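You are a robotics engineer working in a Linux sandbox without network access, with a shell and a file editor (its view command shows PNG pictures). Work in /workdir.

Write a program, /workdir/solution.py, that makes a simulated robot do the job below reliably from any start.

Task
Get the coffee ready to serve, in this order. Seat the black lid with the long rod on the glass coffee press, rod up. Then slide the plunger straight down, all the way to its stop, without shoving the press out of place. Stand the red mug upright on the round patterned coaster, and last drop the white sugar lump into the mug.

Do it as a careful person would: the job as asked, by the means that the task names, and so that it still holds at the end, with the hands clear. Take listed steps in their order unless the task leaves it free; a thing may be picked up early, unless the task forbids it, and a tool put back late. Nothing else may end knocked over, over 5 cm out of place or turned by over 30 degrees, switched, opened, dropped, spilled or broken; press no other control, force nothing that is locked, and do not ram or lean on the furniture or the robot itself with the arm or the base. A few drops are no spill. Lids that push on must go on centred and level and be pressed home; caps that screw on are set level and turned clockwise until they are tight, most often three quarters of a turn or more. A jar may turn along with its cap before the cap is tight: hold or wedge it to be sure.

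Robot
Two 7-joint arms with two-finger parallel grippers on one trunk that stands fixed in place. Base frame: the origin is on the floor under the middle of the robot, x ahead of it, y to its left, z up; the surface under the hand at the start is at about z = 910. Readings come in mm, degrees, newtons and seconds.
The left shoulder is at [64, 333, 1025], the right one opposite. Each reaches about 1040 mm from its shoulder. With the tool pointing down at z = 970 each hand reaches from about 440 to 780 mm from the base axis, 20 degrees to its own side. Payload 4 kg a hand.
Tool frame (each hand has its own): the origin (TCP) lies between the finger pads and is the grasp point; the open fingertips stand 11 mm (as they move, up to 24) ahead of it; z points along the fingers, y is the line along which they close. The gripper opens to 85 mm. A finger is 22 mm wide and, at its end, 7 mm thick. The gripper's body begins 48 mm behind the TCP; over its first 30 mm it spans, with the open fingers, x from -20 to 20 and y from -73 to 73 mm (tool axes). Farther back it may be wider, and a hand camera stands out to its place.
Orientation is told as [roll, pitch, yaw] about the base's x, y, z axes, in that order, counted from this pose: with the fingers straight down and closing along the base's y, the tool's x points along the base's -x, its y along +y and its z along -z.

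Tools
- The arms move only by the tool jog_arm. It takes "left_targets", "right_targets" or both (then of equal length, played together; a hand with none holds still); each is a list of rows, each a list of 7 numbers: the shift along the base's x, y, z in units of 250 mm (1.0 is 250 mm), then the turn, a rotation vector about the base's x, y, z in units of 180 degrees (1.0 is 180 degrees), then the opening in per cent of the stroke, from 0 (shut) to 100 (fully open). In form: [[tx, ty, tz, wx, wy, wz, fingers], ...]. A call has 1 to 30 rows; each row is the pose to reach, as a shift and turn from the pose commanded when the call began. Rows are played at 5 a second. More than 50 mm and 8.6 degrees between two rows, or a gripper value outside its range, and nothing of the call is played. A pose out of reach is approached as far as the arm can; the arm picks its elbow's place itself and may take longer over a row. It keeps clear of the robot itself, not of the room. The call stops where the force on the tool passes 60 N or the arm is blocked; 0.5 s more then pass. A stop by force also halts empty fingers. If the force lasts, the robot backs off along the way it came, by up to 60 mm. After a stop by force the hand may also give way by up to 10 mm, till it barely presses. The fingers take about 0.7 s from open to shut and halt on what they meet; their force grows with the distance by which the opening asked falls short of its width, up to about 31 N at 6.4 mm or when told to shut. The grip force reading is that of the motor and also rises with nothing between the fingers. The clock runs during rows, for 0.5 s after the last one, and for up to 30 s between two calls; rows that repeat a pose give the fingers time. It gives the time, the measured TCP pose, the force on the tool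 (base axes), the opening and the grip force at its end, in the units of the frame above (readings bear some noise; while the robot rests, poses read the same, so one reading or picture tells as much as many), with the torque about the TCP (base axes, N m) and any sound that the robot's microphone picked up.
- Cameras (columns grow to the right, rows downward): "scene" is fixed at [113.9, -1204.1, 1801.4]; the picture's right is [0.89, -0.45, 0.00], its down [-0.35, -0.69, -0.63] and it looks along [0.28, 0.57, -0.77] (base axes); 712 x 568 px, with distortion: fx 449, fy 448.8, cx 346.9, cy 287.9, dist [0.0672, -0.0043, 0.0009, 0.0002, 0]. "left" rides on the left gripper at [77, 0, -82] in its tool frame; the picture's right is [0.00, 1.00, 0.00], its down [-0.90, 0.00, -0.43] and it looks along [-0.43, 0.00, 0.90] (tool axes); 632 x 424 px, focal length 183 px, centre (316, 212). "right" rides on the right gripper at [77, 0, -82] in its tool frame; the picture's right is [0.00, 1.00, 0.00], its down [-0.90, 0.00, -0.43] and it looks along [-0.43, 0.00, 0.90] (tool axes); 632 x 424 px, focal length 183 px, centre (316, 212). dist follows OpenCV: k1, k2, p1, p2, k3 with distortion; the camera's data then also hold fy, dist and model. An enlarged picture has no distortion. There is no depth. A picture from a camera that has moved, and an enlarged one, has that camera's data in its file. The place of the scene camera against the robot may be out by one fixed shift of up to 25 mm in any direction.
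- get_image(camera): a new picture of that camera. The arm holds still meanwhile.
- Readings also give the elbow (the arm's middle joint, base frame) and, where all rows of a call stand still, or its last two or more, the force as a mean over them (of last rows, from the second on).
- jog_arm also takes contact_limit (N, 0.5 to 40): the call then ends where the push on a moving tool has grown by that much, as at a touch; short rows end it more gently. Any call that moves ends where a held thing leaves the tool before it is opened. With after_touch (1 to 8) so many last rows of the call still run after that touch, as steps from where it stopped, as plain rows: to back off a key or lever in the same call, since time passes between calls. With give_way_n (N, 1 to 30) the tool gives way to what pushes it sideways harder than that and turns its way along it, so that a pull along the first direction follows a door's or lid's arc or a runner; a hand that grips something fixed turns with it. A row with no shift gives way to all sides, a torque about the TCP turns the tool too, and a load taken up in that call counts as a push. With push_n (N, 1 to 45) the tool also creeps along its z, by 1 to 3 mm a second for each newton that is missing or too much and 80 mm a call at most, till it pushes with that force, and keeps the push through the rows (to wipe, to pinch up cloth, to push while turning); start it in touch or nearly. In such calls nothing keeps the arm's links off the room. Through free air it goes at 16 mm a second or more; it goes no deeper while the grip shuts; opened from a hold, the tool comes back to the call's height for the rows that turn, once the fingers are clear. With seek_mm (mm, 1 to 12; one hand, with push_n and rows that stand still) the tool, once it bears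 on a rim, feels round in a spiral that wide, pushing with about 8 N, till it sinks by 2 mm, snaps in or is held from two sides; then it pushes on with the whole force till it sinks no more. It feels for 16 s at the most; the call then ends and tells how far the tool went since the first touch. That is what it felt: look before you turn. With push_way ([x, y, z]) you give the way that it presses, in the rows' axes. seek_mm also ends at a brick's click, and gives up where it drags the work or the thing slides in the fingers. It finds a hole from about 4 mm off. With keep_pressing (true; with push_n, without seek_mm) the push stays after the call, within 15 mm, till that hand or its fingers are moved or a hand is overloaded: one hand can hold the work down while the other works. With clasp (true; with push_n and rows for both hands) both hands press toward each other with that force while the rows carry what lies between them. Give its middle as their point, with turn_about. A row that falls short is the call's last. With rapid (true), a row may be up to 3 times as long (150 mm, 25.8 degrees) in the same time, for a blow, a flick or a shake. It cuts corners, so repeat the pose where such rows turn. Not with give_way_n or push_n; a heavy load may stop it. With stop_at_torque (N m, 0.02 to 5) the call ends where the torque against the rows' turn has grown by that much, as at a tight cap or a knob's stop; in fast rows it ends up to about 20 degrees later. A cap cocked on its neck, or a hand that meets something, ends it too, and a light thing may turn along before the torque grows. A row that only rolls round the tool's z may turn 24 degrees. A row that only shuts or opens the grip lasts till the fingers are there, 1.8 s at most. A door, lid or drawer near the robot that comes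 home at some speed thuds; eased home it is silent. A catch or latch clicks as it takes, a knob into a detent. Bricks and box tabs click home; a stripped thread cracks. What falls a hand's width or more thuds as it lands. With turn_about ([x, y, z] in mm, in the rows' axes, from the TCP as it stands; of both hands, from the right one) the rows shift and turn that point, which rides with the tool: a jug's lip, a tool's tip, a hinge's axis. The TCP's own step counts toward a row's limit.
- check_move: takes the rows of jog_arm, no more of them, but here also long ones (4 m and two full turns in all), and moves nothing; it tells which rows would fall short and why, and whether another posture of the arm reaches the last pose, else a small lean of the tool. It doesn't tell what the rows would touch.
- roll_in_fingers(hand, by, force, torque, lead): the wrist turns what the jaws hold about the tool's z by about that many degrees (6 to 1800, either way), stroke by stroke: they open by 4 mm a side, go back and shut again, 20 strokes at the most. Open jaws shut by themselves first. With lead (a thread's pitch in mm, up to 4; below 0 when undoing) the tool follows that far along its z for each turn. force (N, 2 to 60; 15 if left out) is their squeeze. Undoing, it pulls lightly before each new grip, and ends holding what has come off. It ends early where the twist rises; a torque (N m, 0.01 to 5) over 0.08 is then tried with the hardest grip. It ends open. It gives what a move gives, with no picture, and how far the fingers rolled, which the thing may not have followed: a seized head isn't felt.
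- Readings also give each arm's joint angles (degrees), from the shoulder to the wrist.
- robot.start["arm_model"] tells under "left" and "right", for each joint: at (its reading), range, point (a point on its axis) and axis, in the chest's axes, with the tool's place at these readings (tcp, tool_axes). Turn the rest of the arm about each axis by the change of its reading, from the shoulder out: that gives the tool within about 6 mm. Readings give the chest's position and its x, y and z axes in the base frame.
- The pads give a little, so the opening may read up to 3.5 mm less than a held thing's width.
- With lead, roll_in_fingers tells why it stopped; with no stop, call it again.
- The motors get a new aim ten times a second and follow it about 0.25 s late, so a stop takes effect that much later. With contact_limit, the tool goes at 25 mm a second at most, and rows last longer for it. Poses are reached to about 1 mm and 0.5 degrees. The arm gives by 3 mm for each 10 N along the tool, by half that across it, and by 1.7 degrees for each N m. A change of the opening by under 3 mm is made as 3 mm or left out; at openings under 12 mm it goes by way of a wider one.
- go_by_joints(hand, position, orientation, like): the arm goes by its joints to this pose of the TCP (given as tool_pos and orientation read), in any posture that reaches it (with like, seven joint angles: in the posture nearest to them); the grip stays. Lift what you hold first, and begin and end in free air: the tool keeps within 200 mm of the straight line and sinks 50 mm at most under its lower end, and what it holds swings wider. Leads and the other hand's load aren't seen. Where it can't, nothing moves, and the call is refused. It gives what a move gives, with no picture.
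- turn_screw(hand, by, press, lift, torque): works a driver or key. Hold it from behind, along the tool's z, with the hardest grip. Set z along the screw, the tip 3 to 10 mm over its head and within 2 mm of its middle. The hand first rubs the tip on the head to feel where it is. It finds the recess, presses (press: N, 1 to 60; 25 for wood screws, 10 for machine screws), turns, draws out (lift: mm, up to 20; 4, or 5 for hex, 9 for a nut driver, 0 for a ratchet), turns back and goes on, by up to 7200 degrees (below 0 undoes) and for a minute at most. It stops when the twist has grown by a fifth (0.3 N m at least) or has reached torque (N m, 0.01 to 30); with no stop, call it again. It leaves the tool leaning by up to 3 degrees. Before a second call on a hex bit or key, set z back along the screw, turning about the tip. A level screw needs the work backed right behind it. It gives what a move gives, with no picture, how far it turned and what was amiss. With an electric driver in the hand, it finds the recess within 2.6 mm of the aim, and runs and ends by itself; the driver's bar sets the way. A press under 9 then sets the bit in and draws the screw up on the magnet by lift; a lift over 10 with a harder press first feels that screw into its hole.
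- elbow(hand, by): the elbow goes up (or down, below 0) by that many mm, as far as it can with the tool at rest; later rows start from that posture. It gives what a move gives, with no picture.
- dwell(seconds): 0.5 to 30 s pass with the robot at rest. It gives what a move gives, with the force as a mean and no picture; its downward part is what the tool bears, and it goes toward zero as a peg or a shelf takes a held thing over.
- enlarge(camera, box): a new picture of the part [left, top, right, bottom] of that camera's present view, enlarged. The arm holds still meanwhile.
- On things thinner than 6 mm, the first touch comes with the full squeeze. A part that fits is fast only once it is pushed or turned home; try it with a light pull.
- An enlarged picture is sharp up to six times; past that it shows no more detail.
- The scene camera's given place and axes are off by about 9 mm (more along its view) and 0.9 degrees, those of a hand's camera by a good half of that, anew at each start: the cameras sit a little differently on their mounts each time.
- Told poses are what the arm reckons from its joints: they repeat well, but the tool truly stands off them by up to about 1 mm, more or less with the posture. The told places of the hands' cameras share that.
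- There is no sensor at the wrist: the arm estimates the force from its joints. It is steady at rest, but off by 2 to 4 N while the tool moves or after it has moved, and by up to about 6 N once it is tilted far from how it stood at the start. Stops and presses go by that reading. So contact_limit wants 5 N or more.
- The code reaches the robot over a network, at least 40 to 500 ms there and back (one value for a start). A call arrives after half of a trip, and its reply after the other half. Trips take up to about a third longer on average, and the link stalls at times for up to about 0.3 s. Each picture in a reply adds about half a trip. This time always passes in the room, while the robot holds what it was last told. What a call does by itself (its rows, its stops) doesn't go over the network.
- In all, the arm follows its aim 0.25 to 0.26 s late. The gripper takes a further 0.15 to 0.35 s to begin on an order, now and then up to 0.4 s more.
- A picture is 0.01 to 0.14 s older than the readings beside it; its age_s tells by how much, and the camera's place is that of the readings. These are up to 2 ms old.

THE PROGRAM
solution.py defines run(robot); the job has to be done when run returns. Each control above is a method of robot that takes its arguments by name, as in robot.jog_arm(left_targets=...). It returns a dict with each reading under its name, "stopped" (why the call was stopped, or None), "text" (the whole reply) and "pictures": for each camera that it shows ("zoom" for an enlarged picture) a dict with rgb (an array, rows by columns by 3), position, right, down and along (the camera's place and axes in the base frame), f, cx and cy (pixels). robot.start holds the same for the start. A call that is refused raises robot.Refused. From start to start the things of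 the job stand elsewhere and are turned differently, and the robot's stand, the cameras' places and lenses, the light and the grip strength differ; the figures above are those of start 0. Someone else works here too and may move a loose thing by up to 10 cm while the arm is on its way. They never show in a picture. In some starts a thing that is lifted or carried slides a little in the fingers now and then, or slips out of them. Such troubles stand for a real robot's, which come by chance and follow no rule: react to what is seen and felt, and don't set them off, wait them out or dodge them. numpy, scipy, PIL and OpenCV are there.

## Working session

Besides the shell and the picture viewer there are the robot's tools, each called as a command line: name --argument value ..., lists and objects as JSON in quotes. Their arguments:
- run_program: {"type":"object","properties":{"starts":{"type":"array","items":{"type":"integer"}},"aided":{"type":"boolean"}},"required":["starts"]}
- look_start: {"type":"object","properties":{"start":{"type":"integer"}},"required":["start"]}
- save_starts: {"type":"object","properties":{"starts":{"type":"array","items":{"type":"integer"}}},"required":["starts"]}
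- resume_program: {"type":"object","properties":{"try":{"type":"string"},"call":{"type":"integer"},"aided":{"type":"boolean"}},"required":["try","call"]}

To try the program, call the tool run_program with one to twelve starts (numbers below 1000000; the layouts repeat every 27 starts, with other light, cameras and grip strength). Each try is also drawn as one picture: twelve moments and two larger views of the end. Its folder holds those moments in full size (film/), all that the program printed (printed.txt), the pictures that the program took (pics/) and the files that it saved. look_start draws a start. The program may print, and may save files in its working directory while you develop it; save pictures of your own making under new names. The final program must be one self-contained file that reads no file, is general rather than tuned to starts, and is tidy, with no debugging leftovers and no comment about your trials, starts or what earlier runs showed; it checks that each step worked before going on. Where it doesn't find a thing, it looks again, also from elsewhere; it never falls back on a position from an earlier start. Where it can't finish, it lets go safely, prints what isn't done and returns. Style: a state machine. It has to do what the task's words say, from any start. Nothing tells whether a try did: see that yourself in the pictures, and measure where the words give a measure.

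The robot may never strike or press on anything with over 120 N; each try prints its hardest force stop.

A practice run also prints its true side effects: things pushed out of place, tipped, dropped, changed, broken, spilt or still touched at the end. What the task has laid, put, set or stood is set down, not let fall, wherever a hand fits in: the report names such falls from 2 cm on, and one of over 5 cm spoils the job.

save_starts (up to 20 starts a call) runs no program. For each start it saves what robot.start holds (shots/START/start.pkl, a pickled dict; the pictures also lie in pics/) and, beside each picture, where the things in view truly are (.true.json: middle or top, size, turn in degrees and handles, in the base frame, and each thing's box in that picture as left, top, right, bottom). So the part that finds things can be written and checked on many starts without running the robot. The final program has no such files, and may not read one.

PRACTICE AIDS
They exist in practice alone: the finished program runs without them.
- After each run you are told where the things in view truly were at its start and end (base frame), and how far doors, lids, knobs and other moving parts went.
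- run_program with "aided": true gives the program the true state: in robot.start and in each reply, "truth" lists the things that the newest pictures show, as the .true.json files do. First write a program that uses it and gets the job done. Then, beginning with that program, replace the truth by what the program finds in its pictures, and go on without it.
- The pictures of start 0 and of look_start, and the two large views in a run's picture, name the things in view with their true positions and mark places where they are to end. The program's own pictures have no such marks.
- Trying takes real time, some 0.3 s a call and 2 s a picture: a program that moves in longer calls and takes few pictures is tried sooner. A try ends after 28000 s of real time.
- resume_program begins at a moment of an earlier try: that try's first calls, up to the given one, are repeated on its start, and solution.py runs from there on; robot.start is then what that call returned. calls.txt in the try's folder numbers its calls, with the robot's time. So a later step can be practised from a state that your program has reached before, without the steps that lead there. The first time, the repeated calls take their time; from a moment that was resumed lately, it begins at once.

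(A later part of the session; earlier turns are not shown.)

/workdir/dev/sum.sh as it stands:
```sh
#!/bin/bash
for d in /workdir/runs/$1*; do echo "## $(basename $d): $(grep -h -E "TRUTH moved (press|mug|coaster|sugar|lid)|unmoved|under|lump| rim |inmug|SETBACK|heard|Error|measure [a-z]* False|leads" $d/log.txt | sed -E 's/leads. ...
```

run_program --starts '[53,55,56,49,59,60]' --aided true

```text
start 53: the program ran to its end; ended at 272 s after 175 calls; force stops 0; side effects: none; picture: runs/025_start53/film.png
truly, at the start (base frame, mm): cafetiere lid middle [570.0, 433.0, 930.0], turned -1.0 degrees; cafetiere middle [371.0, 477.0, 992.0], turned 150.0 degrees; cafetiere plunger middle [570.0, 433.0, 1002.0], slid to 0.5 (shut 0.0, open 130.0); mug middle [738.0, 502.0, 955.0], turned -67.0 degrees; coaster middle [930.0, 399.0, 913.0], turned 107.0 degrees; sugar lump middle [718.0, 293.0, 916.0], turned 176.0 degrees; pepper mill head middle [342.0, 588.0, 1144.0], turned to 0.0 degrees (shut 0.0, open 360.0); radio volume knob middle [301.0, 686.0, 1206.0], turned to 0.0 degrees (shut 0.0, open 140.0); pepper mill middle [342.0, 588.0, 1012.0], turned 0.0 degrees; radio tuning knob middle [363.0, 686.0, 1206.0], turned to 0.0 degrees (shut 0.0, open 180.0); spice jar middle [293.0, 550.0, 952.0], turned 0.0 degrees; radio middle [332.0, 730.0, 1235.0], turned 0.0 degrees; spice jar middle [462.0, 580.0, 975.0], turned 0.0 degrees; oil bottle middle [527.0, 550.0, 1005.0], turned 0.0 degrees; recipe tin lid middle [357.0, 735.0, 1098.0], turned 0.0 degrees; vinegar bottle middle [602.0, 550.0, 1042.0], turned 0.0 degrees
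truly, at the end (base frame, mm): cafetiere lid middle [392.0, 464.0, 1083.0], turned 29.0 degrees; cafetiere middle [371.0, 477.0, 992.0], turned 150.0 degrees; mug middle [913.0, 389.0, 961.0], turned -146.0 degrees; coaster middle [930.0, 399.0, 913.0], turned 107.0 degrees; sugar lump middle [941.0, 398.0, 930.0], turned -145.0 degrees; vinegar bottle middle [602.0, 550.0, 1042.0], turned 0.0 degrees; cooking spoon middle [867.0, 626.0, 1053.0], turned -178.0 degrees; oil bottle middle [527.0, 550.0, 1005.0], turned 0.0 degrees; cooking spoon middle [864.0, 651.0, 1049.0], turned 177.0 degrees; sauce bottle middle [587.0, 650.0, 1020.0], turned 0.0 degrees; spice jar middle [462.0, 580.0, 975.0], turned 0.0 degrees; utensil crock middle [892.0, 650.0, 995.0], turned 0.0 degrees; cooking spoon middle [919.0, 665.0, 1051.0], turned 0.0 degrees; pan drawer middle [812.0, 444.0, 777.0], slid to 0.0 (shut 0.0, open 400.0); ale flagon middle [669.0, 728.0, 1049.0], turned -12.0 degrees
truly, parts that move: cafetiere plunger slides from 0 (shut) to 130 (open) mm: 0.5 at the start, 0.4 to 130 on the way, 130 at the end; pepper mill head turns from 0 (shut) to 360 (open) degrees: 0 at the start, 0 to 0 on the way, 0 at the end; radio volume knob turns from 0 (shut) to 140 (open) degrees: 0 at the start, 0 to 0 on the way, 0 at the end; radio tuning knob turns from 0 (shut) to 180 (open) degrees: 0 at the start, 0 to 0 on the way, 0 at the end; pan drawer slides from 0 (shut) to 400 (open) mm: 0 at the start, 0 to 0 on the way, 0 at the end; narrow drawer slides from 0 (shut) to 400 (open) mm: 0 at the start, 0 to 0 on the way, 0 at the end
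The coffee is ready.

start 55: the program ran to its end; ended at 231 s after 140 calls; force stops 0; side effects: none; picture: runs/025_start55/film.png
truly, at the start (base frame, mm): cafetiere lid middle [457.0, 365.0, 930.0], turned 50.0 degrees; cafetiere middle [321.0, 527.0, 992.0], turned 150.0 degrees; cafetiere plunger middle [457.0, 365.0, 1002.0], slid to 0.5 (shut 0.0, open 130.0); mug middle [888.0, 451.0, 955.0], turned 146.0 degrees; coaster middle [873.0, 319.0, 913.0], turned 91.0 degrees; sugar lump middle [669.0, 424.0, 916.0], turned 114.0 degrees; pepper mill head middle [292.0, 638.0, 1144.0], turned to 0.0 degrees (shut 0.0, open 360.0); pepper mill middle [292.0, 638.0, 1012.0], turned 0.0 degrees; radio tuning knob middle [313.0, 736.0, 1206.0], turned to 0.0 degrees (shut 0.0, open 180.0); radio volume knob middle [251.0, 736.0, 1206.0], turned to 0.0 degrees (shut 0.0, open 140.0); spice jar middle [243.0, 600.0, 952.0], turned 0.0 degrees; spice jar middle [412.0, 630.0, 975.0], turned 0.0 degrees; oil bottle middle [477.0, 600.0, 1005.0], turned 0.0 degrees; radio middle [282.0, 780.0, 1235.0], turned 0.0 degrees; vinegar bottle middle [552.0, 600.0, 1042.0], turned 0.0 degrees; recipe tin lid middle [307.0, 785.0, 1098.0], turned 0.0 degrees
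truly, at the end (base frame, mm): cafetiere lid middle [341.0, 515.0, 1083.0], turned 143.0 degrees; cafetiere middle [321.0, 527.0, 992.0], turned 150.0 degrees; cafetiere plunger middle [341.0, 515.0, 1026.0], slid to 130.0 (shut 0.0, open 130.0); mug middle [860.0, 336.0, 961.0], turned 130.0 degrees; coaster middle [873.0, 319.0, 913.0], turned 91.0 degrees; sugar lump middle [878.0, 332.0, 930.0], turned 32.0 degrees; vinegar bottle middle [552.0, 600.0, 1042.0], turned 0.0 degrees; oil bottle middle [477.0, 600.0, 1005.0], turned 0.0 degrees; cooking spoon middle [817.0, 676.0, 1053.0], turned -178.0 degrees; cooking spoon middle [814.0, 701.0, 1049.0], turned 177.0 degrees; sauce bottle middle [537.0, 700.0, 1020.0], turned 0.0 degrees; spice jar middle [412.0, 630.0, 975.0], turned 0.0 degrees
truly, parts that move: cafetiere plunger slides from 0 (shut) to 130 (open) mm: 0.5 at the start, 0.4 to 130 on the way, 130 at the end; pepper mill head turns from 0 (shut) to 360 (open) degrees: 0 at the start, 0 to 0 on the way, 0 at the end; radio tuning knob turns from 0 (shut) to 180 (open) degrees: 0 at the start, 0 to 0 on the way, 0 at the end; radio volume knob turns from 0 (shut) to 140 (open) degrees: 0 at the start, 0 to 0 on the way, 0 at the end; pan drawer slides from 0 (shut) to 400 (open) mm: 0 at the start, 0 to 0 on the way, 0 at the end; narrow drawer slides from 0 (shut) to 400 (open) mm: 0 at the start, 0 to 0 on the way, 0 at the end
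The coffee is ready.

start 56: the program ran to its end; ended at 310 s after 195 calls; force stops 0; side effects: none; picture: runs/025_start56/film.png
truly, at the start (base frame, mm): cafetiere lid middle [373.0, -305.0, 930.0], turned 170.0 degrees; cafetiere middle [527.0, -271.0, 992.0], turned 60.0 degrees; cafetiere plunger middle [373.0, -305.0, 1002.0], slid to 0.5 (shut 0.0, open 130.0); mug middle [558.0, -694.0, 955.0], turned 168.0 degrees; coaster middle [519.0, -911.0, 913.0], turned 59.0 degrees; sugar lump middle [404.0, -719.0, 916.0], turned 62.0 degrees; vinegar bottle middle [600.0, -502.0, 1042.0], turned -90.0 degrees; pepper mill head middle [638.0, -242.0, 1144.0], turned to 0.0 degrees (shut 0.0, open 360.0); oil bottle middle [600.0, -427.0, 1005.0], turned -90.0 degrees; spice jar middle [600.0, -193.0, 952.0], turned -90.0 degrees; spice jar middle [630.0, -362.0, 975.0], turned -90.0 degrees; pepper mill middle [638.0, -242.0, 1012.0], turned -90.0 degrees; radio volume knob middle [736.0, -201.0, 1206.0], turned to 0.0 degrees (shut 0.0, open 140.0); sauce bottle middle [700.0, -487.0, 1020.0], turned -90.0 degrees; radio tuning knob middle [736.0, -263.0, 1206.0], turned to 0.0 degrees (shut 0.0, open 180.0); radio middle [780.0, -232.0, 1235.0], turned -90.0 degrees
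truly, at the end (base frame, mm): cafetiere lid middle [515.0, -292.0, 1083.0], turned 175.0 degrees; cafetiere middle [527.0, -271.0, 992.0], turned 60.0 degrees; cafetiere plunger middle [515.0, -292.0, 1026.0], slid to 130.0 (shut 0.0, open 130.0); mug middle [502.0, -904.0, 961.0], turned 153.0 degrees; coaster middle [519.0, -911.0, 913.0], turned 59.0 degrees; sugar lump middle [529.0, -931.0, 930.0], turned -25.0 degrees; cooking spoon middle [676.0, -767.0, 1053.0], turned 92.0 degrees; cooking spoon middle [701.0, -764.0, 1049.0], turned 87.0 degrees; vinegar bottle middle [600.0, -502.0, 1042.0], turned -90.0 degrees; cooking spoon middle [715.0, -819.0, 1051.0], turned -90.0 degrees; utensil crock middle [700.0, -792.0, 995.0], turned -90.0 degrees; pan drawer middle [494.0, -712.0, 777.0], slid to 0.0 (shut 0.0, open 400.0); oil bottle middle [600.0, -427.0, 1005.0], turned -90.0 degrees; sauce bottle middle [700.0, -487.0, 1020.0], turned -90.0 degrees
truly, parts that move: cafetiere plunger slides from 0 (shut) to 130 (open) mm: 0.5 at the start, 0.4 to 130 on the way, 130 at the end; pepper mill head turns from 0 (shut) to 360 (open) degrees: 0 at the start, 0 to 0 on the way, 0 at the end; radio volume knob turns from 0 (shut) to 140 (open) degrees: 0 at the start, 0 to 0 on the way, 0 at the end; radio tuning knob turns from 0 (shut) to 180 (open) degrees: 0 at the start, 0 to 0 on the way, 0 at the end; pan drawer slides from 0 (shut) to 400 (open) mm: 0 at the start, 0 to 0 on the way, 0 at the end; narrow drawer slides from 0 (shut) to 400 (open) mm: 0 at the start, 0 to 0 on the way, 0 at the end
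Could not seat the lid on the press: the lid has shifted in the fingers
The coffee is ready.

start 49: the program ran to its end; ended at 319 s after 157 calls; force stops 0; side effects: none; picture: runs/025_start49/film.png
truly, at the start (base frame, mm): cafetiere lid middle [418.0, -583.0, 930.0], turned 167.0 degrees; cafetiere middle [527.0, -271.0, 992.0], turned 60.0 degrees; cafetiere plunger middle [418.0, -583.0, 1002.0], slid to 0.5 (shut 0.0, open 130.0); mug middle [458.0, -725.0, 955.0], turned -157.0 degrees; coaster middle [362.0, -973.0, 913.0], turned 63.0 degrees; sugar lump middle [299.0, -487.0, 916.0], turned -138.0 degrees; pepper mill head middle [638.0, -242.0, 1144.0], turned to 0.0 degrees (shut 0.0, open 360.0); spice jar middle [600.0, -193.0, 952.0], turned -90.0 degrees; pepper mill middle [638.0, -242.0, 1012.0], turned -90.0 degrees; radio volume knob middle [736.0, -201.0, 1206.0], turned to 0.0 degrees (shut 0.0, open 140.0); vinegar bottle middle [600.0, -502.0, 1042.0], turned -90.0 degrees; oil bottle middle [600.0, -427.0, 1005.0], turned -90.0 degrees; radio tuning knob middle [736.0, -263.0, 1206.0], turned to 0.0 degrees (shut 0.0, open 180.0); spice jar middle [630.0, -362.0, 975.0], turned -90.0 degrees
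truly, at the end (base frame, mm): cafetiere lid middle [515.0, -292.0, 1083.0], turned -133.0 degrees; cafetiere middle [527.0, -271.0, 992.0], turned 60.0 degrees; cafetiere plunger middle [515.0, -292.0, 1026.0], slid to 130.0 (shut 0.0, open 130.0); mug middle [347.0, -963.0, 961.0], turned 147.0 degrees; coaster middle [362.0, -973.0, 913.0], turned 63.0 degrees; sugar lump middle [369.0, -983.0, 928.0], turned 171.0 degrees; cooking spoon middle [676.0, -767.0, 1053.0], turned 92.0 degrees; cooking spoon middle [701.0, -764.0, 1049.0], turned 87.0 degrees
truly, parts that move: cafetiere plunger slides from 0 (shut) to 130 (open) mm: 0.5 at the start, 0.4 to 130 on the way, 130 at the end; pepper mill head turns from 0 (shut) to 360 (open) degrees: 0 at the start, 0 to 0 on the way, 0 at the end; radio volume knob turns from 0 (shut) to 140 (open) degrees: 0 at the start, 0 to 0 on the way, 0 at the end; radio tuning knob turns from 0 (shut) to 180 (open) degrees: 0 at the start, 0 to 0 on the way, 0 at the end; pan drawer slides from 0 (shut) to 400 (open) mm: 0 at the start, 0 to 0 on the way, 0 at the end; narrow drawer slides from 0 (shut) to 400 (open) mm: 0 at the start, 0 to 0 on the way, 0 at the end; baking drawer slides from 0 (shut) to 400 (open) mm: 0 at the start, 0 to 0 on the way, 0 at the end
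Could not pick up the mug: a move was stopped: stopped in row 8 (right hand): the held thing left the tool; the commanded pose is now the measured one
The coffee is ready.

start 59: the program ran to its end; ended at 273 s after 169 calls; force stops 0; side effects: none; picture: runs/025_start59/film.png
truly, at the start (base frame, mm): cafetiere lid middle [486.0, -498.0, 930.0], turned 13.0 degrees; cafetiere middle [527.0, -271.0, 992.0], turned 60.0 degrees; cafetiere plunger middle [486.0, -498.0, 1002.0], slid to 0.5 (shut 0.0, open 130.0); mug middle [469.0, -793.0, 955.0], turned -20.0 degrees; coaster middle [494.0, -950.0, 913.0], turned 96.0 degrees; sugar lump middle [314.0, -706.0, 916.0], turned -61.0 degrees; pepper mill head middle [638.0, -242.0, 1144.0], turned to 0.0 degrees (shut 0.0, open 360.0); spice jar middle [600.0, -193.0, 952.0], turned -90.0 degrees; pepper mill middle [638.0, -242.0, 1012.0], turned -90.0 degrees; radio volume knob middle [736.0, -201.0, 1206.0], turned to 0.0 degrees (shut 0.0, open 140.0); radio tuning knob middle [736.0, -263.0, 1206.0], turned to 0.0 degrees (shut 0.0, open 180.0)
truly, at the end (base frame, mm): cafetiere lid middle [516.0, -292.0, 1083.0], turned 49.0 degrees; cafetiere middle [527.0, -271.0, 992.0], turned 60.0 degrees; cafetiere plunger middle [516.0, -292.0, 1026.0], slid to 130.0 (shut 0.0, open 130.0); mug middle [510.0, -958.0, 961.0], turned -26.0 degrees; coaster middle [494.0, -950.0, 913.0], turned 96.0 degrees; sugar lump middle [507.0, -969.0, 930.0], turned 147.0 degrees; cooking spoon middle [676.0, -767.0, 1053.0], turned 92.0 degrees; cooking spoon middle [701.0, -764.0, 1049.0], turned 87.0 degrees; cooking spoon middle [715.0, -819.0, 1051.0], turned -90.0 degrees; vinegar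 bottle middle [600.0, -502.0, 1042.0], turned -90.0 degrees; utensil crock middle [700.0, -792.0, 995.0], turned -90.0 degrees; pan drawer middle [494.0, -712.0, 777.0], slid to 0.0 (shut 0.0, open 400.0)
truly, parts that move: cafetiere plunger slides from 0 (shut) to 130 (open) mm: 0.5 at the start, 0.5 to 130 on the way, 130 at the end; pepper mill head turns from 0 (shut) to 360 (open) degrees: 0 at the start, 0 to 0 on the way, 0 at the end; radio volume knob turns from 0 (shut) to 140 (open) degrees: 0 at the start, 0 to 0 on the way, 0 at the end; radio tuning knob turns from 0 (shut) to 180 (open) degrees: 0 at the start, 0 to 0 on the way, 0 at the end; pan drawer slides from 0 (shut) to 400 (open) mm: 0 at the start, 0 to 0 on the way, 0 at the end; narrow drawer slides from 0 (shut) to 400 (open) mm: 0 at the start, 0 to 0 on the way, 0 at the end; baking drawer slides from 0 (shut) to 400 (open) mm: 0 at the start, 0 to 0 on the way, 0 at the end; sugar drawer slides from 0 (shut) to 98 (open) mm: 0 at the start, 0 to 0 on the way, 0 at the end
Could not seat the lid on the press: the lid has shifted in the fingers
The coffee is ready.

start 60: the program ran to its end; ended at 250 s after 156 calls; force stops 0; side effects: none; picture: runs/025_start60/film.png
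truly, at the start (base frame, mm): cafetiere lid middle [471.0, 367.0, 930.0], turned 57.0 degrees; cafetiere middle [321.0, 527.0, 992.0], turned 150.0 degrees; cafetiere plunger middle [471.0, 367.0, 1002.0], slid to 0.5 (shut 0.0, open 130.0); mug middle [689.0, 383.0, 955.0], turned 145.0 degrees; coaster middle [885.0, 464.0, 913.0], turned 101.0 degrees; sugar lump middle [651.0, 526.0, 916.0], turned -132.0 degrees; pepper mill head middle [292.0, 638.0, 1144.0], turned to 0.0 degrees (shut 0.0, open 360.0); pepper mill middle [292.0, 638.0, 1012.0], turned 0.0 degrees; spice jar middle [243.0, 600.0, 952.0], turned 0.0 degrees; oil bottle middle [477.0, 600.0, 1005.0], turned 0.0 degrees; spice jar middle [412.0, 630.0, 975.0], turned 0.0 degrees; radio tuning knob middle [313.0, 736.0, 1206.0], turned to 0.0 degrees (shut 0.0, open 180.0); vinegar bottle middle [552.0, 600.0, 1042.0], turned 0.0 degrees; radio volume knob middle [251.0, 736.0, 1206.0], turned to 0.0 degrees (shut 0.0, open 140.0); radio middle [282.0, 780.0, 1235.0], turned 0.0 degrees
truly, at the end (base frame, mm): cafetiere lid middle [343.0, 516.0, 1083.0], turned 105.0 degrees; cafetiere middle [321.0, 527.0, 992.0], turned 150.0 degrees; cafetiere plunger middle [343.0, 516.0, 1026.0], slid to 130.0 (shut 0.0, open 130.0); mug middle [867.0, 470.0, 961.0], turned 161.0 degrees; coaster middle [885.0, 464.0, 913.0], turned 101.0 degrees; sugar lump middle [894.0, 473.0, 928.0], turned -131.0 degrees; vinegar bottle middle [552.0, 600.0, 1042.0], turned 0.0 degrees; cooking spoon middle [817.0, 677.0, 1053.0], turned -178.0 degrees; cooking spoon middle [814.0, 702.0, 1049.0], turned 177.0 degrees; oil bottle middle [477.0, 600.0, 1005.0], turned 0.0 degrees; sauce bottle middle [537.0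, 700.0, 1020.0], turned 0.0 degrees; utensil crock middle [842.0, 700.0, 995.0], turned 0.0 degrees; cooking spoon middle [869.0, 716.0, 1051.0], turned 0.0 degrees; spice jar middle [412.0, 630.0, 975.0], turned 0.0 degrees; pan drawer middle [762.0, 494.0, 777.0], slid to 0.0 (shut 0.0, open 400.0); ale flagon middle [619.0, 779.0, 1049.0], turned -12.0 degrees
truly, parts that move: cafetiere plunger slides from 0 (shut) to 130 (open) mm: 0.5 at the start, 0.5 to 130 on the way, 130 at the end; pepper mill head turns from 0 (shut) to 360 (open) degrees: 0 at the start, 0 to 0 on the way, 0 at the end; radio tuning knob turns from 0 (shut) to 180 (open) degrees: 0 at the start, 0 to 0 on the way, 0 at the end; radio volume knob turns from 0 (shut) to 140 (open) degrees: 0 at the start, 0 to 0 on the way, 0 at the end; pan drawer slides from 0 (shut) to 400 (open) mm: 0 at the start, 0 to 0 on the way, 0 at the end; narrow drawer slides from 0 (shut) to 400 (open) mm: 0 at the start, 0 to 0 on the way, 0 at the end
The coffee is ready.
```

```bash
cd /workdir && dev/sum.sh 025 30 && sed -n 1,400p src/p4.py
```

```text
## 025_start49: survey|unmoved 59 1.21 1.37|SETBACK a move was stopped: stopped in row 8 (right hand): the hel|under 0.87 0.9|lump 0.4 110|lump 0.19 39|rim 0.9 0.4|rim 0.92 0.3|under 0.87 0.6|lump 0.32 68|inmug True off 3|
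## 025_start53: survey|unmoved 149 1.33 1.32|unmoved 149 1.33 1.31|unmoved 149 1.33 1.32|unmoved 149 1.33 1.22|unmoved 149 1.33 1.25|unmoved 149 1.33 1.36|under 0.79 0.8|lump 0.35 174|lump 0.3 81|rim 0.99 0.2|rim 0.87 0.1|under 0.81 0.9|lump 0.46 48|inmug True off 6|
## 025_start55: survey|unmoved 149 1.19 1.43|under 0.89 2.3|lump 0.36 181|lump 0.19 81|rim 0.99 0.1|rim 0.95 0.1|under 0.87 2.7|lump 0.38 36|inmug True off 3|
## 025_start56: survey|SETBACK the lid has shifted in the fingers|unmoved 59 1.2 1.23|unmoved 59 1.2 1.32|unmoved 59 1.2 1.17|unmoved 59 1.2 1.28|MOVED mug [ 577.1 -698.1 955. ] -> [ 623.4 -653.7 955. ]|measure mug False|under 0.77 1.0|lump 0.56 198|lump 0.16 51|rim 1.0 0.3|under 0.75 0.5|lump 0.44 44|inmug True off 4|
## 025_start59: survey|SETBACK the lid has shifted in the fingers|unmoved 59 0.95 1.27|under 1.0 0.8|lump 0.42 205|lump 0.25 102|rim 1.0 0.0|rim 1.0 0.1|under 1.0 0.8|lump 0.21 29|inmug True off 6|
## 025_start60: survey|unmoved 149 1.11 1.3|unmoved 149 1.11 1.32|unmoved 149 1.11 1.29|under 0.87 1.1|lump 0.43 152|lump 0.33 139|rim 0.96 0.4|rim 0.89 0.3|under 0.87 0.9|lump 0.38 74|inmug True off 4|

# ------------------------------------------------------------------ free space

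Post = namedtuple("Post", "place radius top")


class Room:
    """How high the clutter may stand in each cell, from where bare counter was seen past it."""

    LEVELS = COUNTER + np.arange(0.0, 461.0, 10.0)

    def __init__(self, shoulder, start_places):
        self.grid = Grid(shoulder, 1150, 10)
        self.shoulder, self.start_places = shoulder, np.array(start_places)[:, :2]
        self.heights = np.full(self.grid.xy.shape[:2], np.inf)
        self.free = np.zeros((*self.heights.shape, len(self.LEVELS)), bool)
        self.edge = None
        self.ceiling = np.inf     # limits the heights where the camera cannot tell them
        self.field = None

    def carve(self, view):
        """Clutter ends below the first long run of free cells; a pale label gives no such run."""
        for level, z in enumerate(self.LEVELS[self.LEVELS < view.pose()[0][2] - 40]):
            self.free[..., level] |= view.plan(view.bare, self.grid, z) > 0.5
        seldom_seen = self.LEVELS > COUNTER + 200
        runs = self.free & ndimage.minimum_filter1d(self.free | seldom_seen, 9, origin=-4)
        tops = np.where(runs.any(2), self.LEVELS[runs.argmax(2)], np.inf)
        self.heights = np.minimum(self.heights, tops)
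        self.field = None

    def clear(self, place, radius, below=np.inf):
        """Take a thing of the job off the map; such things are kept as posts instead."""
        self.heights[(self.grid.distance(place) < radius) & (self.heights <= below)] = COUNTER
        self.field = None

    def find_edge(self):
        """Mark the air before the counter's front edge, and beside it where the arms began.

        Past things at the edge the camera sees only floor; they count as high as the lid.
        """
        top = self.grid.xy[(self.heights == COUNTER) & (self.grid.distance(self.shoulder) < 1000)]
        ways, offsets = unit(np.arange(0.0, 360.0))[:, :2], np.arange(50.0, 600.0, 2.5)
        counts = np.array([np.histogram(top @ way, offsets)[0] for way in ways], float)
        steps = ndimage.gaussian_filter1d(counts, 4, order=1)
        way, offset = np.unravel_index(steps.argmax(), steps.shape)
        inward, front = ways[way], offsets[offset]
        strip = top[np.abs(top @ inward - front - 70) < 50]
        if len(strip) < 100:
            raise Setback("the counter is not in view")
        along = np.array([-inward[1], inward[0]])
        along *= np.sign((strip.mean(0) - self.shoulder[:2]) @ along)
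        end = np.percentile(strip @ along, 1)
        beside = (self.grid.xy @ along < end + 20)
        beside &= self.grid.xy @ inward < (self.start_places @ inward).max() + 90
        depth = self.grid.xy @ inward - front
        self.ceiling = COUNTER + np.select([beside | (depth < 20), depth < 130], [0, KNOB_TOP], np.inf)
        begin = front * inward + max(end + 120, self.shoulder[:2] @ along) * along
        self.edge = begin, along, inward
        self.field = None

    def work_area(self, grid):
        """Weights from 0 to 1 for the cells of a grid: on the counter's front part, in reach."""
        begin, _, inward = self.edge
        depth = (grid.xy - begin) @ inward
        return (depth > -10) * ramp(depth, 540, 380) * (grid.distance(self.shoulder) < 1070)

    def spots(self, round_):
        """Places along the counter to look down on; other ones in each round."""
        begin, along, inward = self.edge
        steps = np.array([0, 230, 460]) + (0, 110, 40)[round_ % 3]
        return begin + np.outer(steps, along) + (150, 230, 70)[round_ % 3] * inward

    def gaps(self, points, posts):
        """Distance from each point to the clutter and the posts; the counter does not count."""
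        if self.field is None:
            heights = np.minimum(self.heights, self.ceiling)
            solid = heights[..., None] > np.maximum(self.LEVELS, COUNTER + 25)
            self.field = np.float32(ndimage.distance_transform_edt(~solid) * self.grid.cell)
        cells = (points - at_height(self.grid.corner, COUNTER)) / self.grid.cell
        gaps = ndimage.map_coordinates(self.field, np.moveaxis(cells, -1, 0), order=1,
                                       mode="nearest")
        for place, radius, top in posts:
            aside = np.linalg.norm(points[..., :2] - place[:2], axis=-1) - radius
            gaps = np.minimum(gaps, np.hypot(aside.clip(0), (points[..., 2] - top).clip(0)))
        return gaps


# ------------------------------------------------------------------ the arm

def hand_balls(opening):
    """Balls [x, y, z, radius] in the tool frame that cover the gripper, camera and wrist."""
    half = opening / 2
    paired = [[0, half + 4, 8, 13], [0, half + 8, -14, 15], [0, 0.55 * half + 30, -42, 21],
              [0, 0.2 * half + 44, -66, 21], [0, 22, -105, 42], [45, 18, -140, 38]]
    single = [[0, 0, -78, 32], [77, 0, -82, 26], [-45, 0, -110, 18],
              [0, 0, -155, 50], [0, 0, -205, 50], [0, 0, -255, 50]]
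    return np.concatenate([paired, np.array(paired) * [1, -1, 1, 1], single])


def roll_bend_roll(axes, first_small):
    """Angles about z, y and z that give these axes, with one of the two rolls within 90."""
    first, last = bearing(axes[..., :, 2]), 180 - bearing(axes[..., 2, :])
    bend = np.degrees(np.arccos(axes[..., 2, 2].clip(-1, 1)))
    flip = np.abs(wrap(first if first_small else last)) > 90
    return wrap(first + 180 * flip), np.where(flip, -bend, bend), wrap(last + 180 * flip)


class Arm:
    """One arm: its readings, its least twisted posture for a pose, and its moves."""

    SWIVELS = np.radians(np.arange(-48.0, 49.0, 4.0))[:, None]

    def __init__(self, robot, side):
        self.robot, self.side = robot, side
        self.sign = 1 if side == "left" else -1
        self.shoulder = np.array(robot.start["chest position"]) + [64, 333 * self.sign, 0]
        self.reply = robot.start
        self.asked = STROKE       # the opening last asked for
        self.aim = self.place     # the place last asked for; the rows of a move count from it

    def reading(self, name):
        return np.array(self.reply[f"{self.side}_{name}"], float)

    @property
    def place(self):
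        return self.reading("tool_pos")

    @property
    def axes(self):
        angles = self.reading("orientation")
        return Rotation.from_euler("xyz", angles, degrees=True).as_matrix() @ FINGERS_DOWN

    @property
    def pose(self):
        x, y, z = self.axes.T
        return pose_of(self.place, bearing(np.cross(UP, y)), np.degrees(np.arctan2(x[2], -z[2])))

    @property
    def opening(self):
        return float(self.reading("grip_width"))

    @property
    def force(self):
        return self.reading("wrist_force")

    def outward(self, place):
        return bearing(np.asarray(place)[..., :2] - self.shoulder[:2])

    def swing(self, pose):
        """How far the fingers are turned aside from pointing straight away from the shoulder."""
        return wrap(pose[3] - self.outward(pose))

    def unwound(self, pose):
        """The same pose, its heading given so that turning to it never winds the wrist up."""
        return pose_of(pose[:3], self.outward(pose) + self.swing(pose), pose[4])

    def postures(self, poses):
        """Joint angles, elbows, wrists, a measure of strain, and the margin to the arm's limits."""
        axes = tool_axes(poses[:, 3], poses[:, 4])
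        wrist = poses[:, :3] - HAND * axes[..., 2]
        span = (wrist - self.shoulder)[:, None]
        length = np.linalg.norm(span, axis=-1, keepdims=True)
        line, aside = span / length, unit(bearing(span) + 90)
        bulge = np.cos(self.SWIVELS) * np.cross(line, aside) + np.sin(self.SWIVELS) * aside
        along = (UPPER_ARM ** 2 + length ** 2 - FOREARM ** 2) / (2 * length)
        elbow = along * line + np.sqrt((UPPER_ARM ** 2 - along ** 2).clip(1)) * bulge
        hinge = np.cross(bulge, line)
        upper, fore = (np.stack([np.cross(hinge, z), hinge, z], -1)
                       for z in (elbow / UPPER_ARM, (span - elbow) / FOREARM))
        j1, j2, j3 = roll_bend_roll(upper, first_small=False)
        j4 = np.degrees(np.arccos((upper[..., 2] * fore[..., 2]).sum(-1).clip(-1, 1)))
        j5, j6, j7 = roll_bend_roll(fore.swapaxes(-1, -2) @ (axes[:, None] * [-1, -1, 1]), True)
        best = np.arange(len(poses)), (j3 ** 2 + j5 ** 2).argmin(1)
        s = self.sign
        joints = np.stack([-s * j1, j2, s * j3, j4, s * j5, j6, s * j7], -1)[best]

        length = length.ravel()
        ahead = (span[:, 0] * unit(self.outward(poses))).sum(1)
        strain = (length - 690).clip(0) + (290 - length).clip(0) + (130 - ahead).clip(0) / 2
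        strain += (np.abs(joints[:, 5]) - 100).clip(0) + (joints[:, [2, 4]] ** 2).sum(1) / 300
        margins = 2 * (727 - length), length - 258, ahead - 60, 2 * (112 - np.abs(joints[:, 5]))
        return joints, self.shoulder + elbow[best], wrist, strain, np.min(margins, 0)

    def jog(self, place, axes, step=25.0, rests=1, **guard):
        """Move along a straight line, easing in and out. Returns why it stopped, if it did."""
        while True:
            shift = place - self.aim
            spin = Rotation.from_matrix(axes @ self.axes.T).as_rotvec(degrees=True)
            spin *= np.linalg.norm(spin) > 0.8    # a smaller turn only adds its own error
            needed = 1.6 * max(np.linalg.norm(shift) / step, np.linalg.norm(spin) / 7, 0.1)
            count = int(min(np.ceil(needed), 30 - rests))
            shares = (1 - np.cos(np.pi * np.arange(1, count + 1) / count)) / 2
            shares = np.append(shares, np.ones(rests)) * min(1.0, count / needed)
            rows = [[*(share * shift / 250), *(share * spin / 180), 100 * self.asked / STROKE]
                    for share in shares]
            self.reply = self.robot.jog_arm(**{f"{self.side}_targets": np.array(rows).tolist()},
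                                            **guard)
            self.note_aim(self.aim + shares[-1] * shift)
            moved = np.linalg.norm(shift) - np.linalg.norm(place - self.place)
            if self.reply["stopped"] or count >= needed or moved < 10:
                return self.reply["stopped"]

    def note_aim(self, aim):
        """Each move ends a little off its aim by chance; only a large or steady miss is real."""
        miss = self.place - aim
        real = self.reply["stopped"] or np.linalg.norm(miss) > 1.5
        self.aim = aim + miss * (1.0 if real else 0.3)

    def move(self, pose, **how):
        stopped = self.jog(pose[:3], tool_axes(pose[3], pose[4]), **how)
        if stopped:
            raise Setback(f"a move was stopped: {stopped}")

    def settle(self, pose):
        """Move to a pose and take out what is left of the error."""
        for _ in range(2):
            if np.linalg.norm(self.aim - pose[:3]) + np.abs(wrap(self.pose - pose)[3:]).max() > 1.2:
                self.move(pose, step=12.0, rests=2)

    def lower(self, place, force):
        """Shift slowly toward a place, until the tool meets `force`; tells whether it did."""
        return bool(self.jog(place[:3], self.axes, step=8.0, rests=2, contact_limit=force))

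    def grip(self, opening):
        self.asked = opening
        self.jog(self.aim, self.axes, rests=4)
        return self.opening

    def arrange(self, pose):
        """Go to a nearby pose by the joints if the arm has drifted from its planned posture."""
        joints = self.postures(pose[None])[0][0]
        if np.abs(joints - self.reading("joint angles")).max() > 10:
            angles = Rotation.from_matrix(tool_axes(pose[3], pose[4]) @ FINGERS_DOWN.T)
            self.reply = self.robot.go_by_joints(
                hand=self.side, position=pose[:3].tolist(), like=joints.tolist(),
                orientation=angles.as_euler("xyz", degrees=True).tolist())
            self.note_aim(pose[:3])
            if self.reply["stopped"]:
                raise Setback(f"a move was stopped: {self.reply['stopped']}")


class Planner:
    """Rates poses and routes by the arm's strain and its distance from everything around."""

    def __init__(self, arm, room):
        self.arm, self.room = arm, room

    def rate(self, poses, posts, balls):
        """The cost of each pose, and the least gap that the arm and its load keep there."""
        _, elbow, wrist, strain, margin = self.arm.postures(poses)
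        axes = tool_axes(poses[:, 3], poses[:, 4])
        hand = poses[:, None, :3] + balls[:, :3] @ axes.swapaxes(1, 2)
        fore = np.linspace(wrist, elbow, 6, axis=1)
        upper = np.linspace(elbow, self.arm.shoulder, 8, axis=1)[:, 1:6]
        radii = np.r_[balls[:, 3], 50, 50, 50, 50, 55, 72, 65, 58, 55, 55, 55]
        gaps = self.room.gaps(np.concatenate([hand, fore, upper], 1), posts) - radii
        crowding = ((45 - gaps).clip(0) ** 2).sum(1) / 60 + 20 * (10 - gaps).clip(0).sum(1)
        return strain + crowding, np.minimum(gaps.min(1), margin)

    def choose(self, options, posts, balls):
        """The cheapest of (cost, poses) options with its whole cost; (inf, None) if none is safe."""
        if not options:
            return np.inf, None
        poses = np.array([poses for _, poses in options])
        cost, gap = (v.reshape(poses.shape[:2]) for v in self.rate(poses.reshape(-1, 5), posts, balls))
        total = np.where(gap.min(1) > 0, [own for own, _ in options] + cost.mean(1), np.inf)
        return (total.min(), poses[total.argmin()]) if np.isfinite(total.min()) else (np.inf, None)

    def route(self, start, goal, posts, balls):
        """Waypoints to the goal: straight, or raised and drawn in toward the shoulder."""
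        start, goal = self.arm.unwound(start), self.arm.unwound(goal)
        routes = [np.linspace(start, goal, 4)]
        for early, late, rise, pull in product((0, 0.3, 0.6), (0.7, 1), (0, 60, 130, 220),
                                               (0, 70, 140, 220)):
            vias = start + np.outer([early, late], goal - start)
            vias[:, 2] = max(start[2], goal[2]) + rise
            vias[:, :3] -= pull * unit(self.arm.outward(vias))
            routes.append(np.array([start, *vias, goal]))
        routes = np.array(routes)
        poses = np.linspace(routes[:, :-1], routes[:, 1:], 12, axis=2)
        cost, gap = (v.reshape(poses.shape[:3]) for v in self.rate(poses.reshape(-1, 5), posts, balls))
        lengths = np.linalg.norm(np.diff(routes, axis=1) * [1, 1, 1, 2, 2], axis=2)
        total = ((40 + cost.mean(2)) * (lengths + 1)).sum(1)
        total[0] *= 0.85
        ends = min(0, gap[0, 0, 0], gap[0, -1, -1])
        total[gap.min((1, 2)) < ends - 8] = np.inf
        if not np.isfinite(total.min()):
            raise Blocked("there is no clear way for the arm")
        return routes[total.argmin(), 1:] if total.argmin() else [goal]
```

View /workdir/runs/025_start49/film.png

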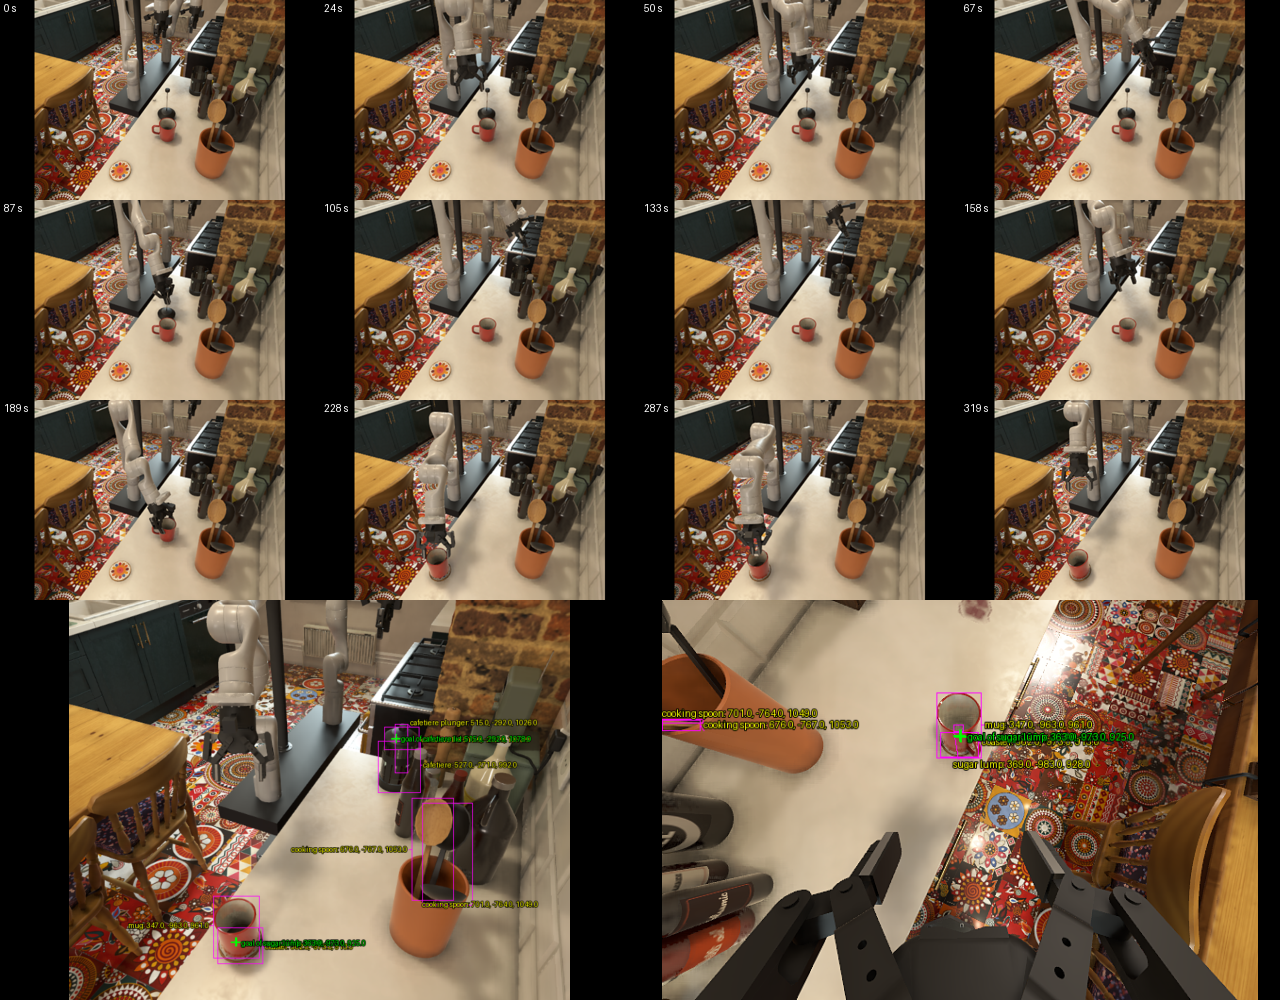

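```bash
cd /workdir && for s in 53 60; do echo "#### $s"; awk '/== pick_lid/,/== plunge/' runs/025_start$s/log.txt | grep -E "brim|measure|pic|SETB|12 " | cut -c1-170 | sed -E 's/ q \[.*\]//' | tail -60; done
```

```text
#### 53
50 pic 9 [ 372.8  328.1 1153.6   81.1   25. ] f738 q0.98
50 measure press True [391.2 463.5 910. ] err [-1.  -1.3]
53 pic 10 [ 391.5  463.8 1176.2  102.    35. ] f183 q0.98
53 pic 11 [ 391.5  463.8 1176.2  102.    35. ] f767 q0.98
53 measure press True [391.5 464.5 910. ] err [-0.7 -0.2]
59 pic 12 [ 569.7  431.7 1122.7   71.1   34.9] f183 q0.98
59 pic 13 [ 569.7  431.7 1122.7   71.1   34.9] f798 q0.98
59 brim [569.5 432.  926.8] err [-0.5 -1.  -0.2] lid-press [177.8 -31.8 -62. ]
59 measure lid True [569.5 432.  910. ] err [-0.5 -1. ]
67 pic 14 [ 569.9  431.7 1023.2   71.1   34.9] f183 q0.98
67 pic 15 [ 569.9  431.7 1023.2   71.1   34.9] f534 q0.98
67 brim [569.4 432.2 927.3] err [-0.6 -0.8  0.3] lid-press [177.8 -31.8 -62. ]
83 pic 16 [ 391.4  463.9 1232.4  101.9   35.2] f183 q0.98
83 pic 17 [ 391.4  463.9 1232.4  101.9   35.2] f555 q0.98
83 brim [ 391.7  461.2 1131.3] err [-0.3 -0.8  0.3] lid-press [ -0.2  -2.8 142. ]
86 pic 18 [ 391.2  463.6 1211.2  102.    35.2] f183 q0.98
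86 pic 19 [ 391.2  463.6 1211.2  102.    35.2] f555 q0.98
86 brim [ 391.4  460.9 1110.2] err [-0.6 -0.1  0.2] lid-press [ -0.2  -3.8 121. ]
91     jog [ 391.3  467.7 1191.2] F [2. 0. 2.] w 4.3 12 
91 pic 20 [ 391.3  467.7 1191.2  102.    35.5] f183 q0.98
91 pic 21 [ 391.3  467.7 1191.2  102.    35.5] f555 q0.98
91 brim [ 391.6  465.5 1091.4] err [-0.4 -0.5  0.4] lid-press [ -0.2   1.2 102. ]
94 pic 22 [ 391.   463.2 1210.5  102.    35.2] f183 q0.98
94 pic 23 [ 391.   463.2 1210.5  102.    35.2] f563 q0.98
94 brim [ 391.2  460.4 1110.8] err [ 0.2 -0.6  0.8] lid-press [ -1.2  -3.8 121. ]
100     jog [ 390.7  467.2 1189.7] F [ 2. -0.  3.] w 4.3 12 
100 pic 24 [ 390.7  467.2 1189.7  101.9   35.4] f183 q0.98
100 pic 25 [ 390.7  467.2 1189.7  101.9   35.4] f563 q0.98
100 brim [ 390.7  464.7 1091.6] err [-0.3 -1.3  0.6] lid-press [ -1.2   1.2 102. ]
102 pic 26 [ 391.6  463.6 1210.6  102.    35.2] f183 q0.98
102 pic 27 [ 391.6  463.6 1210.6  102.    35.2] f557 q0.98
102 brim [ 391.8  460.8 1112.4] err [-0.2 -0.2  0.4] lid-press [ -0.2  -3.8 123. ]
108     jog [ 391.9  467.4 1189. ] F [ 0. -0.  4.] w 4.3 12 
108 pic 28 [ 391.9  467.4 1189.   101.9   35.4] f183 q0.98
108 pic 29 [ 391.9  467.4 1189.   101.9   35.4] f557 q0.98
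108 brim [ 392.4  465.  1091.6] err [-0.6 -1.   0.6] lid-press [  0.8   1.2 102. ]
111 pic 30 [ 391.6  464.1 1208.8  102.    35.2] f183 q0.98
111 pic 31 [ 391.6  464.1 1208.8  102.    35.2] f557 q0.98
111 brim [ 391.9  461.3 1111.3] err [-0.1 -0.7  0.3] lid-press [ -0.2  -2.8 122. ]
117     jog [ 390.5  468.  1187.7] F [2. 1. 3.] w 4.3 12 
117 pic 32 [ 390.5  468.  1187.7  101.9   35.3] f183 q0.98
117 pic 33 [ 390.5  468.  1187.7  101.9   35.3] f557 q0.98
117 brim [ 390.1  465.2 1092.1] err [ 0.1 -0.8  0.1] lid-press [ -2.2   1.2 103. ]
119 pic 34 [ 391.7  463.3 1210.3  102.    35.2] f183 q0.98
119 pic 35 [ 391.7  463.3 1210.3  102.    35.2] f553 q0.98
119 brim [ 391.9  460.4 1114.6] err [-0.1 -0.6  0.6] lid-press [ -0.2  -3.8 125. ]
125     jog [ 391.4  468.7 1186.7] F [0. 1. 4.] w 4.3 12 
125 pic 36 [ 391.4  468.7 1186.7  101.8   35.4] f183 q0.98
125 pic 37 [ 391.4  468.7 1186.7  101.8   35.4] f553 q0.98
125 brim [ 391.8  466.2 1091.6] err [-0.2 -0.8  0.6] lid-press [ -0.2   2.2 102. ]
128 pic 38 [ 390.9  463.8 1208.8  102.    35.2] f183 q0.98
128 pic 39 [ 390.9  463.8 1208.8  102.    35.2] f552 q0.98
128 brim [ 391.1  461.  1113.8] err [ 0.1 -1.   0.8] lid-press [ -1.2  -2.8 124. ]
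134     jog [ 391.1  467.1 1184. ] F [2. 1. 0.] w 4.3 12 
134 pic 40 [ 391.1  467.1 1184.   102.    35.2] f183 q0.98
134 pic 41 [ 391.1  467.1 1184.   102.    35.2] f552 q0.98
134 brim [ 391.3  464.3 1089. ] err [-0.7 -0.7  1. ] lid-press [-0.2  0.2 99. ]
136 pic 42 [ 391.5  467.7 1171.3  101.9   35.1] f183 q0.98
136 pic 43 [ 391.5  467.7 1171.3  101.9   35.1] f552 q0.98
136 brim [ 392.2  463.5 1081. ] err [ 0.2 -0.5  1. ] lid-press [-0.2 -0.8 91. ]
#### 60
38 == pick_lid
47 pic 6 [ 447.   319.7 1121.    65.    15.2] f183 q0.96
47 pic 7 [ 447.   319.7 1121.    65.    15.2] f759 q0.96
47 brim [470.2 368.  927.2] err [-0.8  1.   0.2] lid-press [ 128.8 -147.8  -62. ]
47 measure lid True [470.2 368.  910. ] err [-0.8  1. ]
52 pic 8 [ 347.4  419.1 1148.    93.1   44.9] f183 q0.96
52 pic 9 [ 347.4  419.1 1148.    93.1   44.9] f754 q0.96
52 measure press True [341.2 515.5 910. ] err [-1.   0.8]
54     jog [ 340.9  515.7 1176.1] F [-0. -2.  3.] w 85.2  
56 pic 10 [ 341.3  515.8 1176.3  113.3   35.1] f183 q0.96
56 pic 11 [ 341.3  515.8 1176.3  113.3   35.1] f770 q0.96
56 measure press True [340.8 515.8 910. ] err [-1.4  1. ]
61     jog [ 470.3  367.6 1122.7] F [-1.  0.  2.] w 85.2  
62 pic 12 [ 470.2  367.8 1123.    64.9   34.8] f183 q0.96
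62 pic 13 [ 470.2  367.8 1123.    64.9   34.8] f796 q0.96
62 brim [470.2 367.8 927.3] err [-0.8  0.8  0.3] lid-press [ 128.8 -147.8  -62. ]
62 measure lid True [470.2 367.8 910. ] err [-0.8  0.8]
70     jog [ 470.2  367.6 1022.7] F [-2. -1.  4.] w 85.2 8 
70 pic 14 [ 470.2  367.6 1022.7   64.9   34.8] f183 q0.96
70 pic 15 [ 470.2  367.6 1022.7   64.9   34.8] f537 q0.96
70 brim [470.2 367.8 928. ] err [-0.8  0.8  1. ] lid-press [ 128.8 -147.8  -62. ]
73     jog [ 470.2  367.6 1022.8] F [-2. -1.  4.] w 4.8  
86 pic 16 [ 341.5  516.  1233.   113.2   35. ] f183 q0.96
86 pic 17 [ 341.5  516.  1233.   113.2   35. ] f549 q0.96
86 brim [ 342.3  514.1 1136.4] err [-0.7  0.1  1.4] lid-press [  0.8  -0.8 146. ]
88 pic 18 [ 340.3  515.3 1211.3  113.2   35. ] f183 q0.96
88 pic 19 [ 340.3  515.3 1211.3  113.2   35. ] f549 q0.96
88 brim [ 341.1  513.4 1114.7] err [-0.9  0.4  0.7] lid-press [ -0.2  -1.8 125. ]
94     jog [ 339.9  517.5 1188.2] F [ 0. -1. 10.] w 4.8 12 
94 pic 20 [ 339.9  517.5 1188.2  113.2   35.3] f183 q0.96
94 pic 21 [ 339.9  517.5 1188.2  113.2   35.3] f549 q0.96
94 brim [ 340.4  516.1 1092.3] err [-0.6  0.1  1.3] lid-press [ -1.2   1.2 102. ]
97 pic 22 [ 341.3  516.3 1208.   113.2   35. ] f183 q0.96
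97 pic 23 [ 341.3  516.3 1208.   113.2   35. ] f552 q0.96
97 brim [ 342.1  514.4 1112.2] err [-0.9  0.4  1.2] lid-press [  0.8  -0.8 122. ]
102     jog [ 339.9  517.8 1187.4] F [1. 1. 9.] w 4.8 12 
102 pic 24 [ 339.9  517.8 1187.4  113.1   35.3] f183 q0.96
102 pic 25 [ 339.9  517.8 1187.4  113.1   35.3] f552 q0.96
102 brim [ 340.3  516.3 1092.5] err [-0.7  0.3  1.5] lid-press [ -1.2   1.2 102. ]
105 pic 26 [ 340.7  515.5 1208.   113.2   35.1] f183 q0.96
105 pic 27 [ 340.7  515.5 1208.   113.2   35.1] f552 q0.96
105 brim [ 341.4  513.8 1113.2] err [-0.6  0.8  1.2] lid-press [ -0.2  -1.8 123. ]
110     jog [ 341.2  517.9 1183.5] F [-1. -0.  3.] w 4.8 12 
110 pic 28 [ 341.2  517.9 1183.5  113.2   35. ] f183 q0.96
110 pic 29 [ 341.2  517.9 1183.5  113.2   35. ] f552 q0.96
110 brim [ 342.   516.  1088.6] err [-1.   0.   1.6] lid-press [ 0.8  1.2 98. ]
113 pic 30 [ 341.1  518.6 1172.3  113.3   34.9] f183 q0.96
113 pic 31 [ 341.1  518.6 1172.3  113.3   34.9] f552 q0.96
113 brim [ 341.9  516.3 1081.9] err [-1.1  0.3  0.9] lid-press [ 0.8  1.2 91. ]
```

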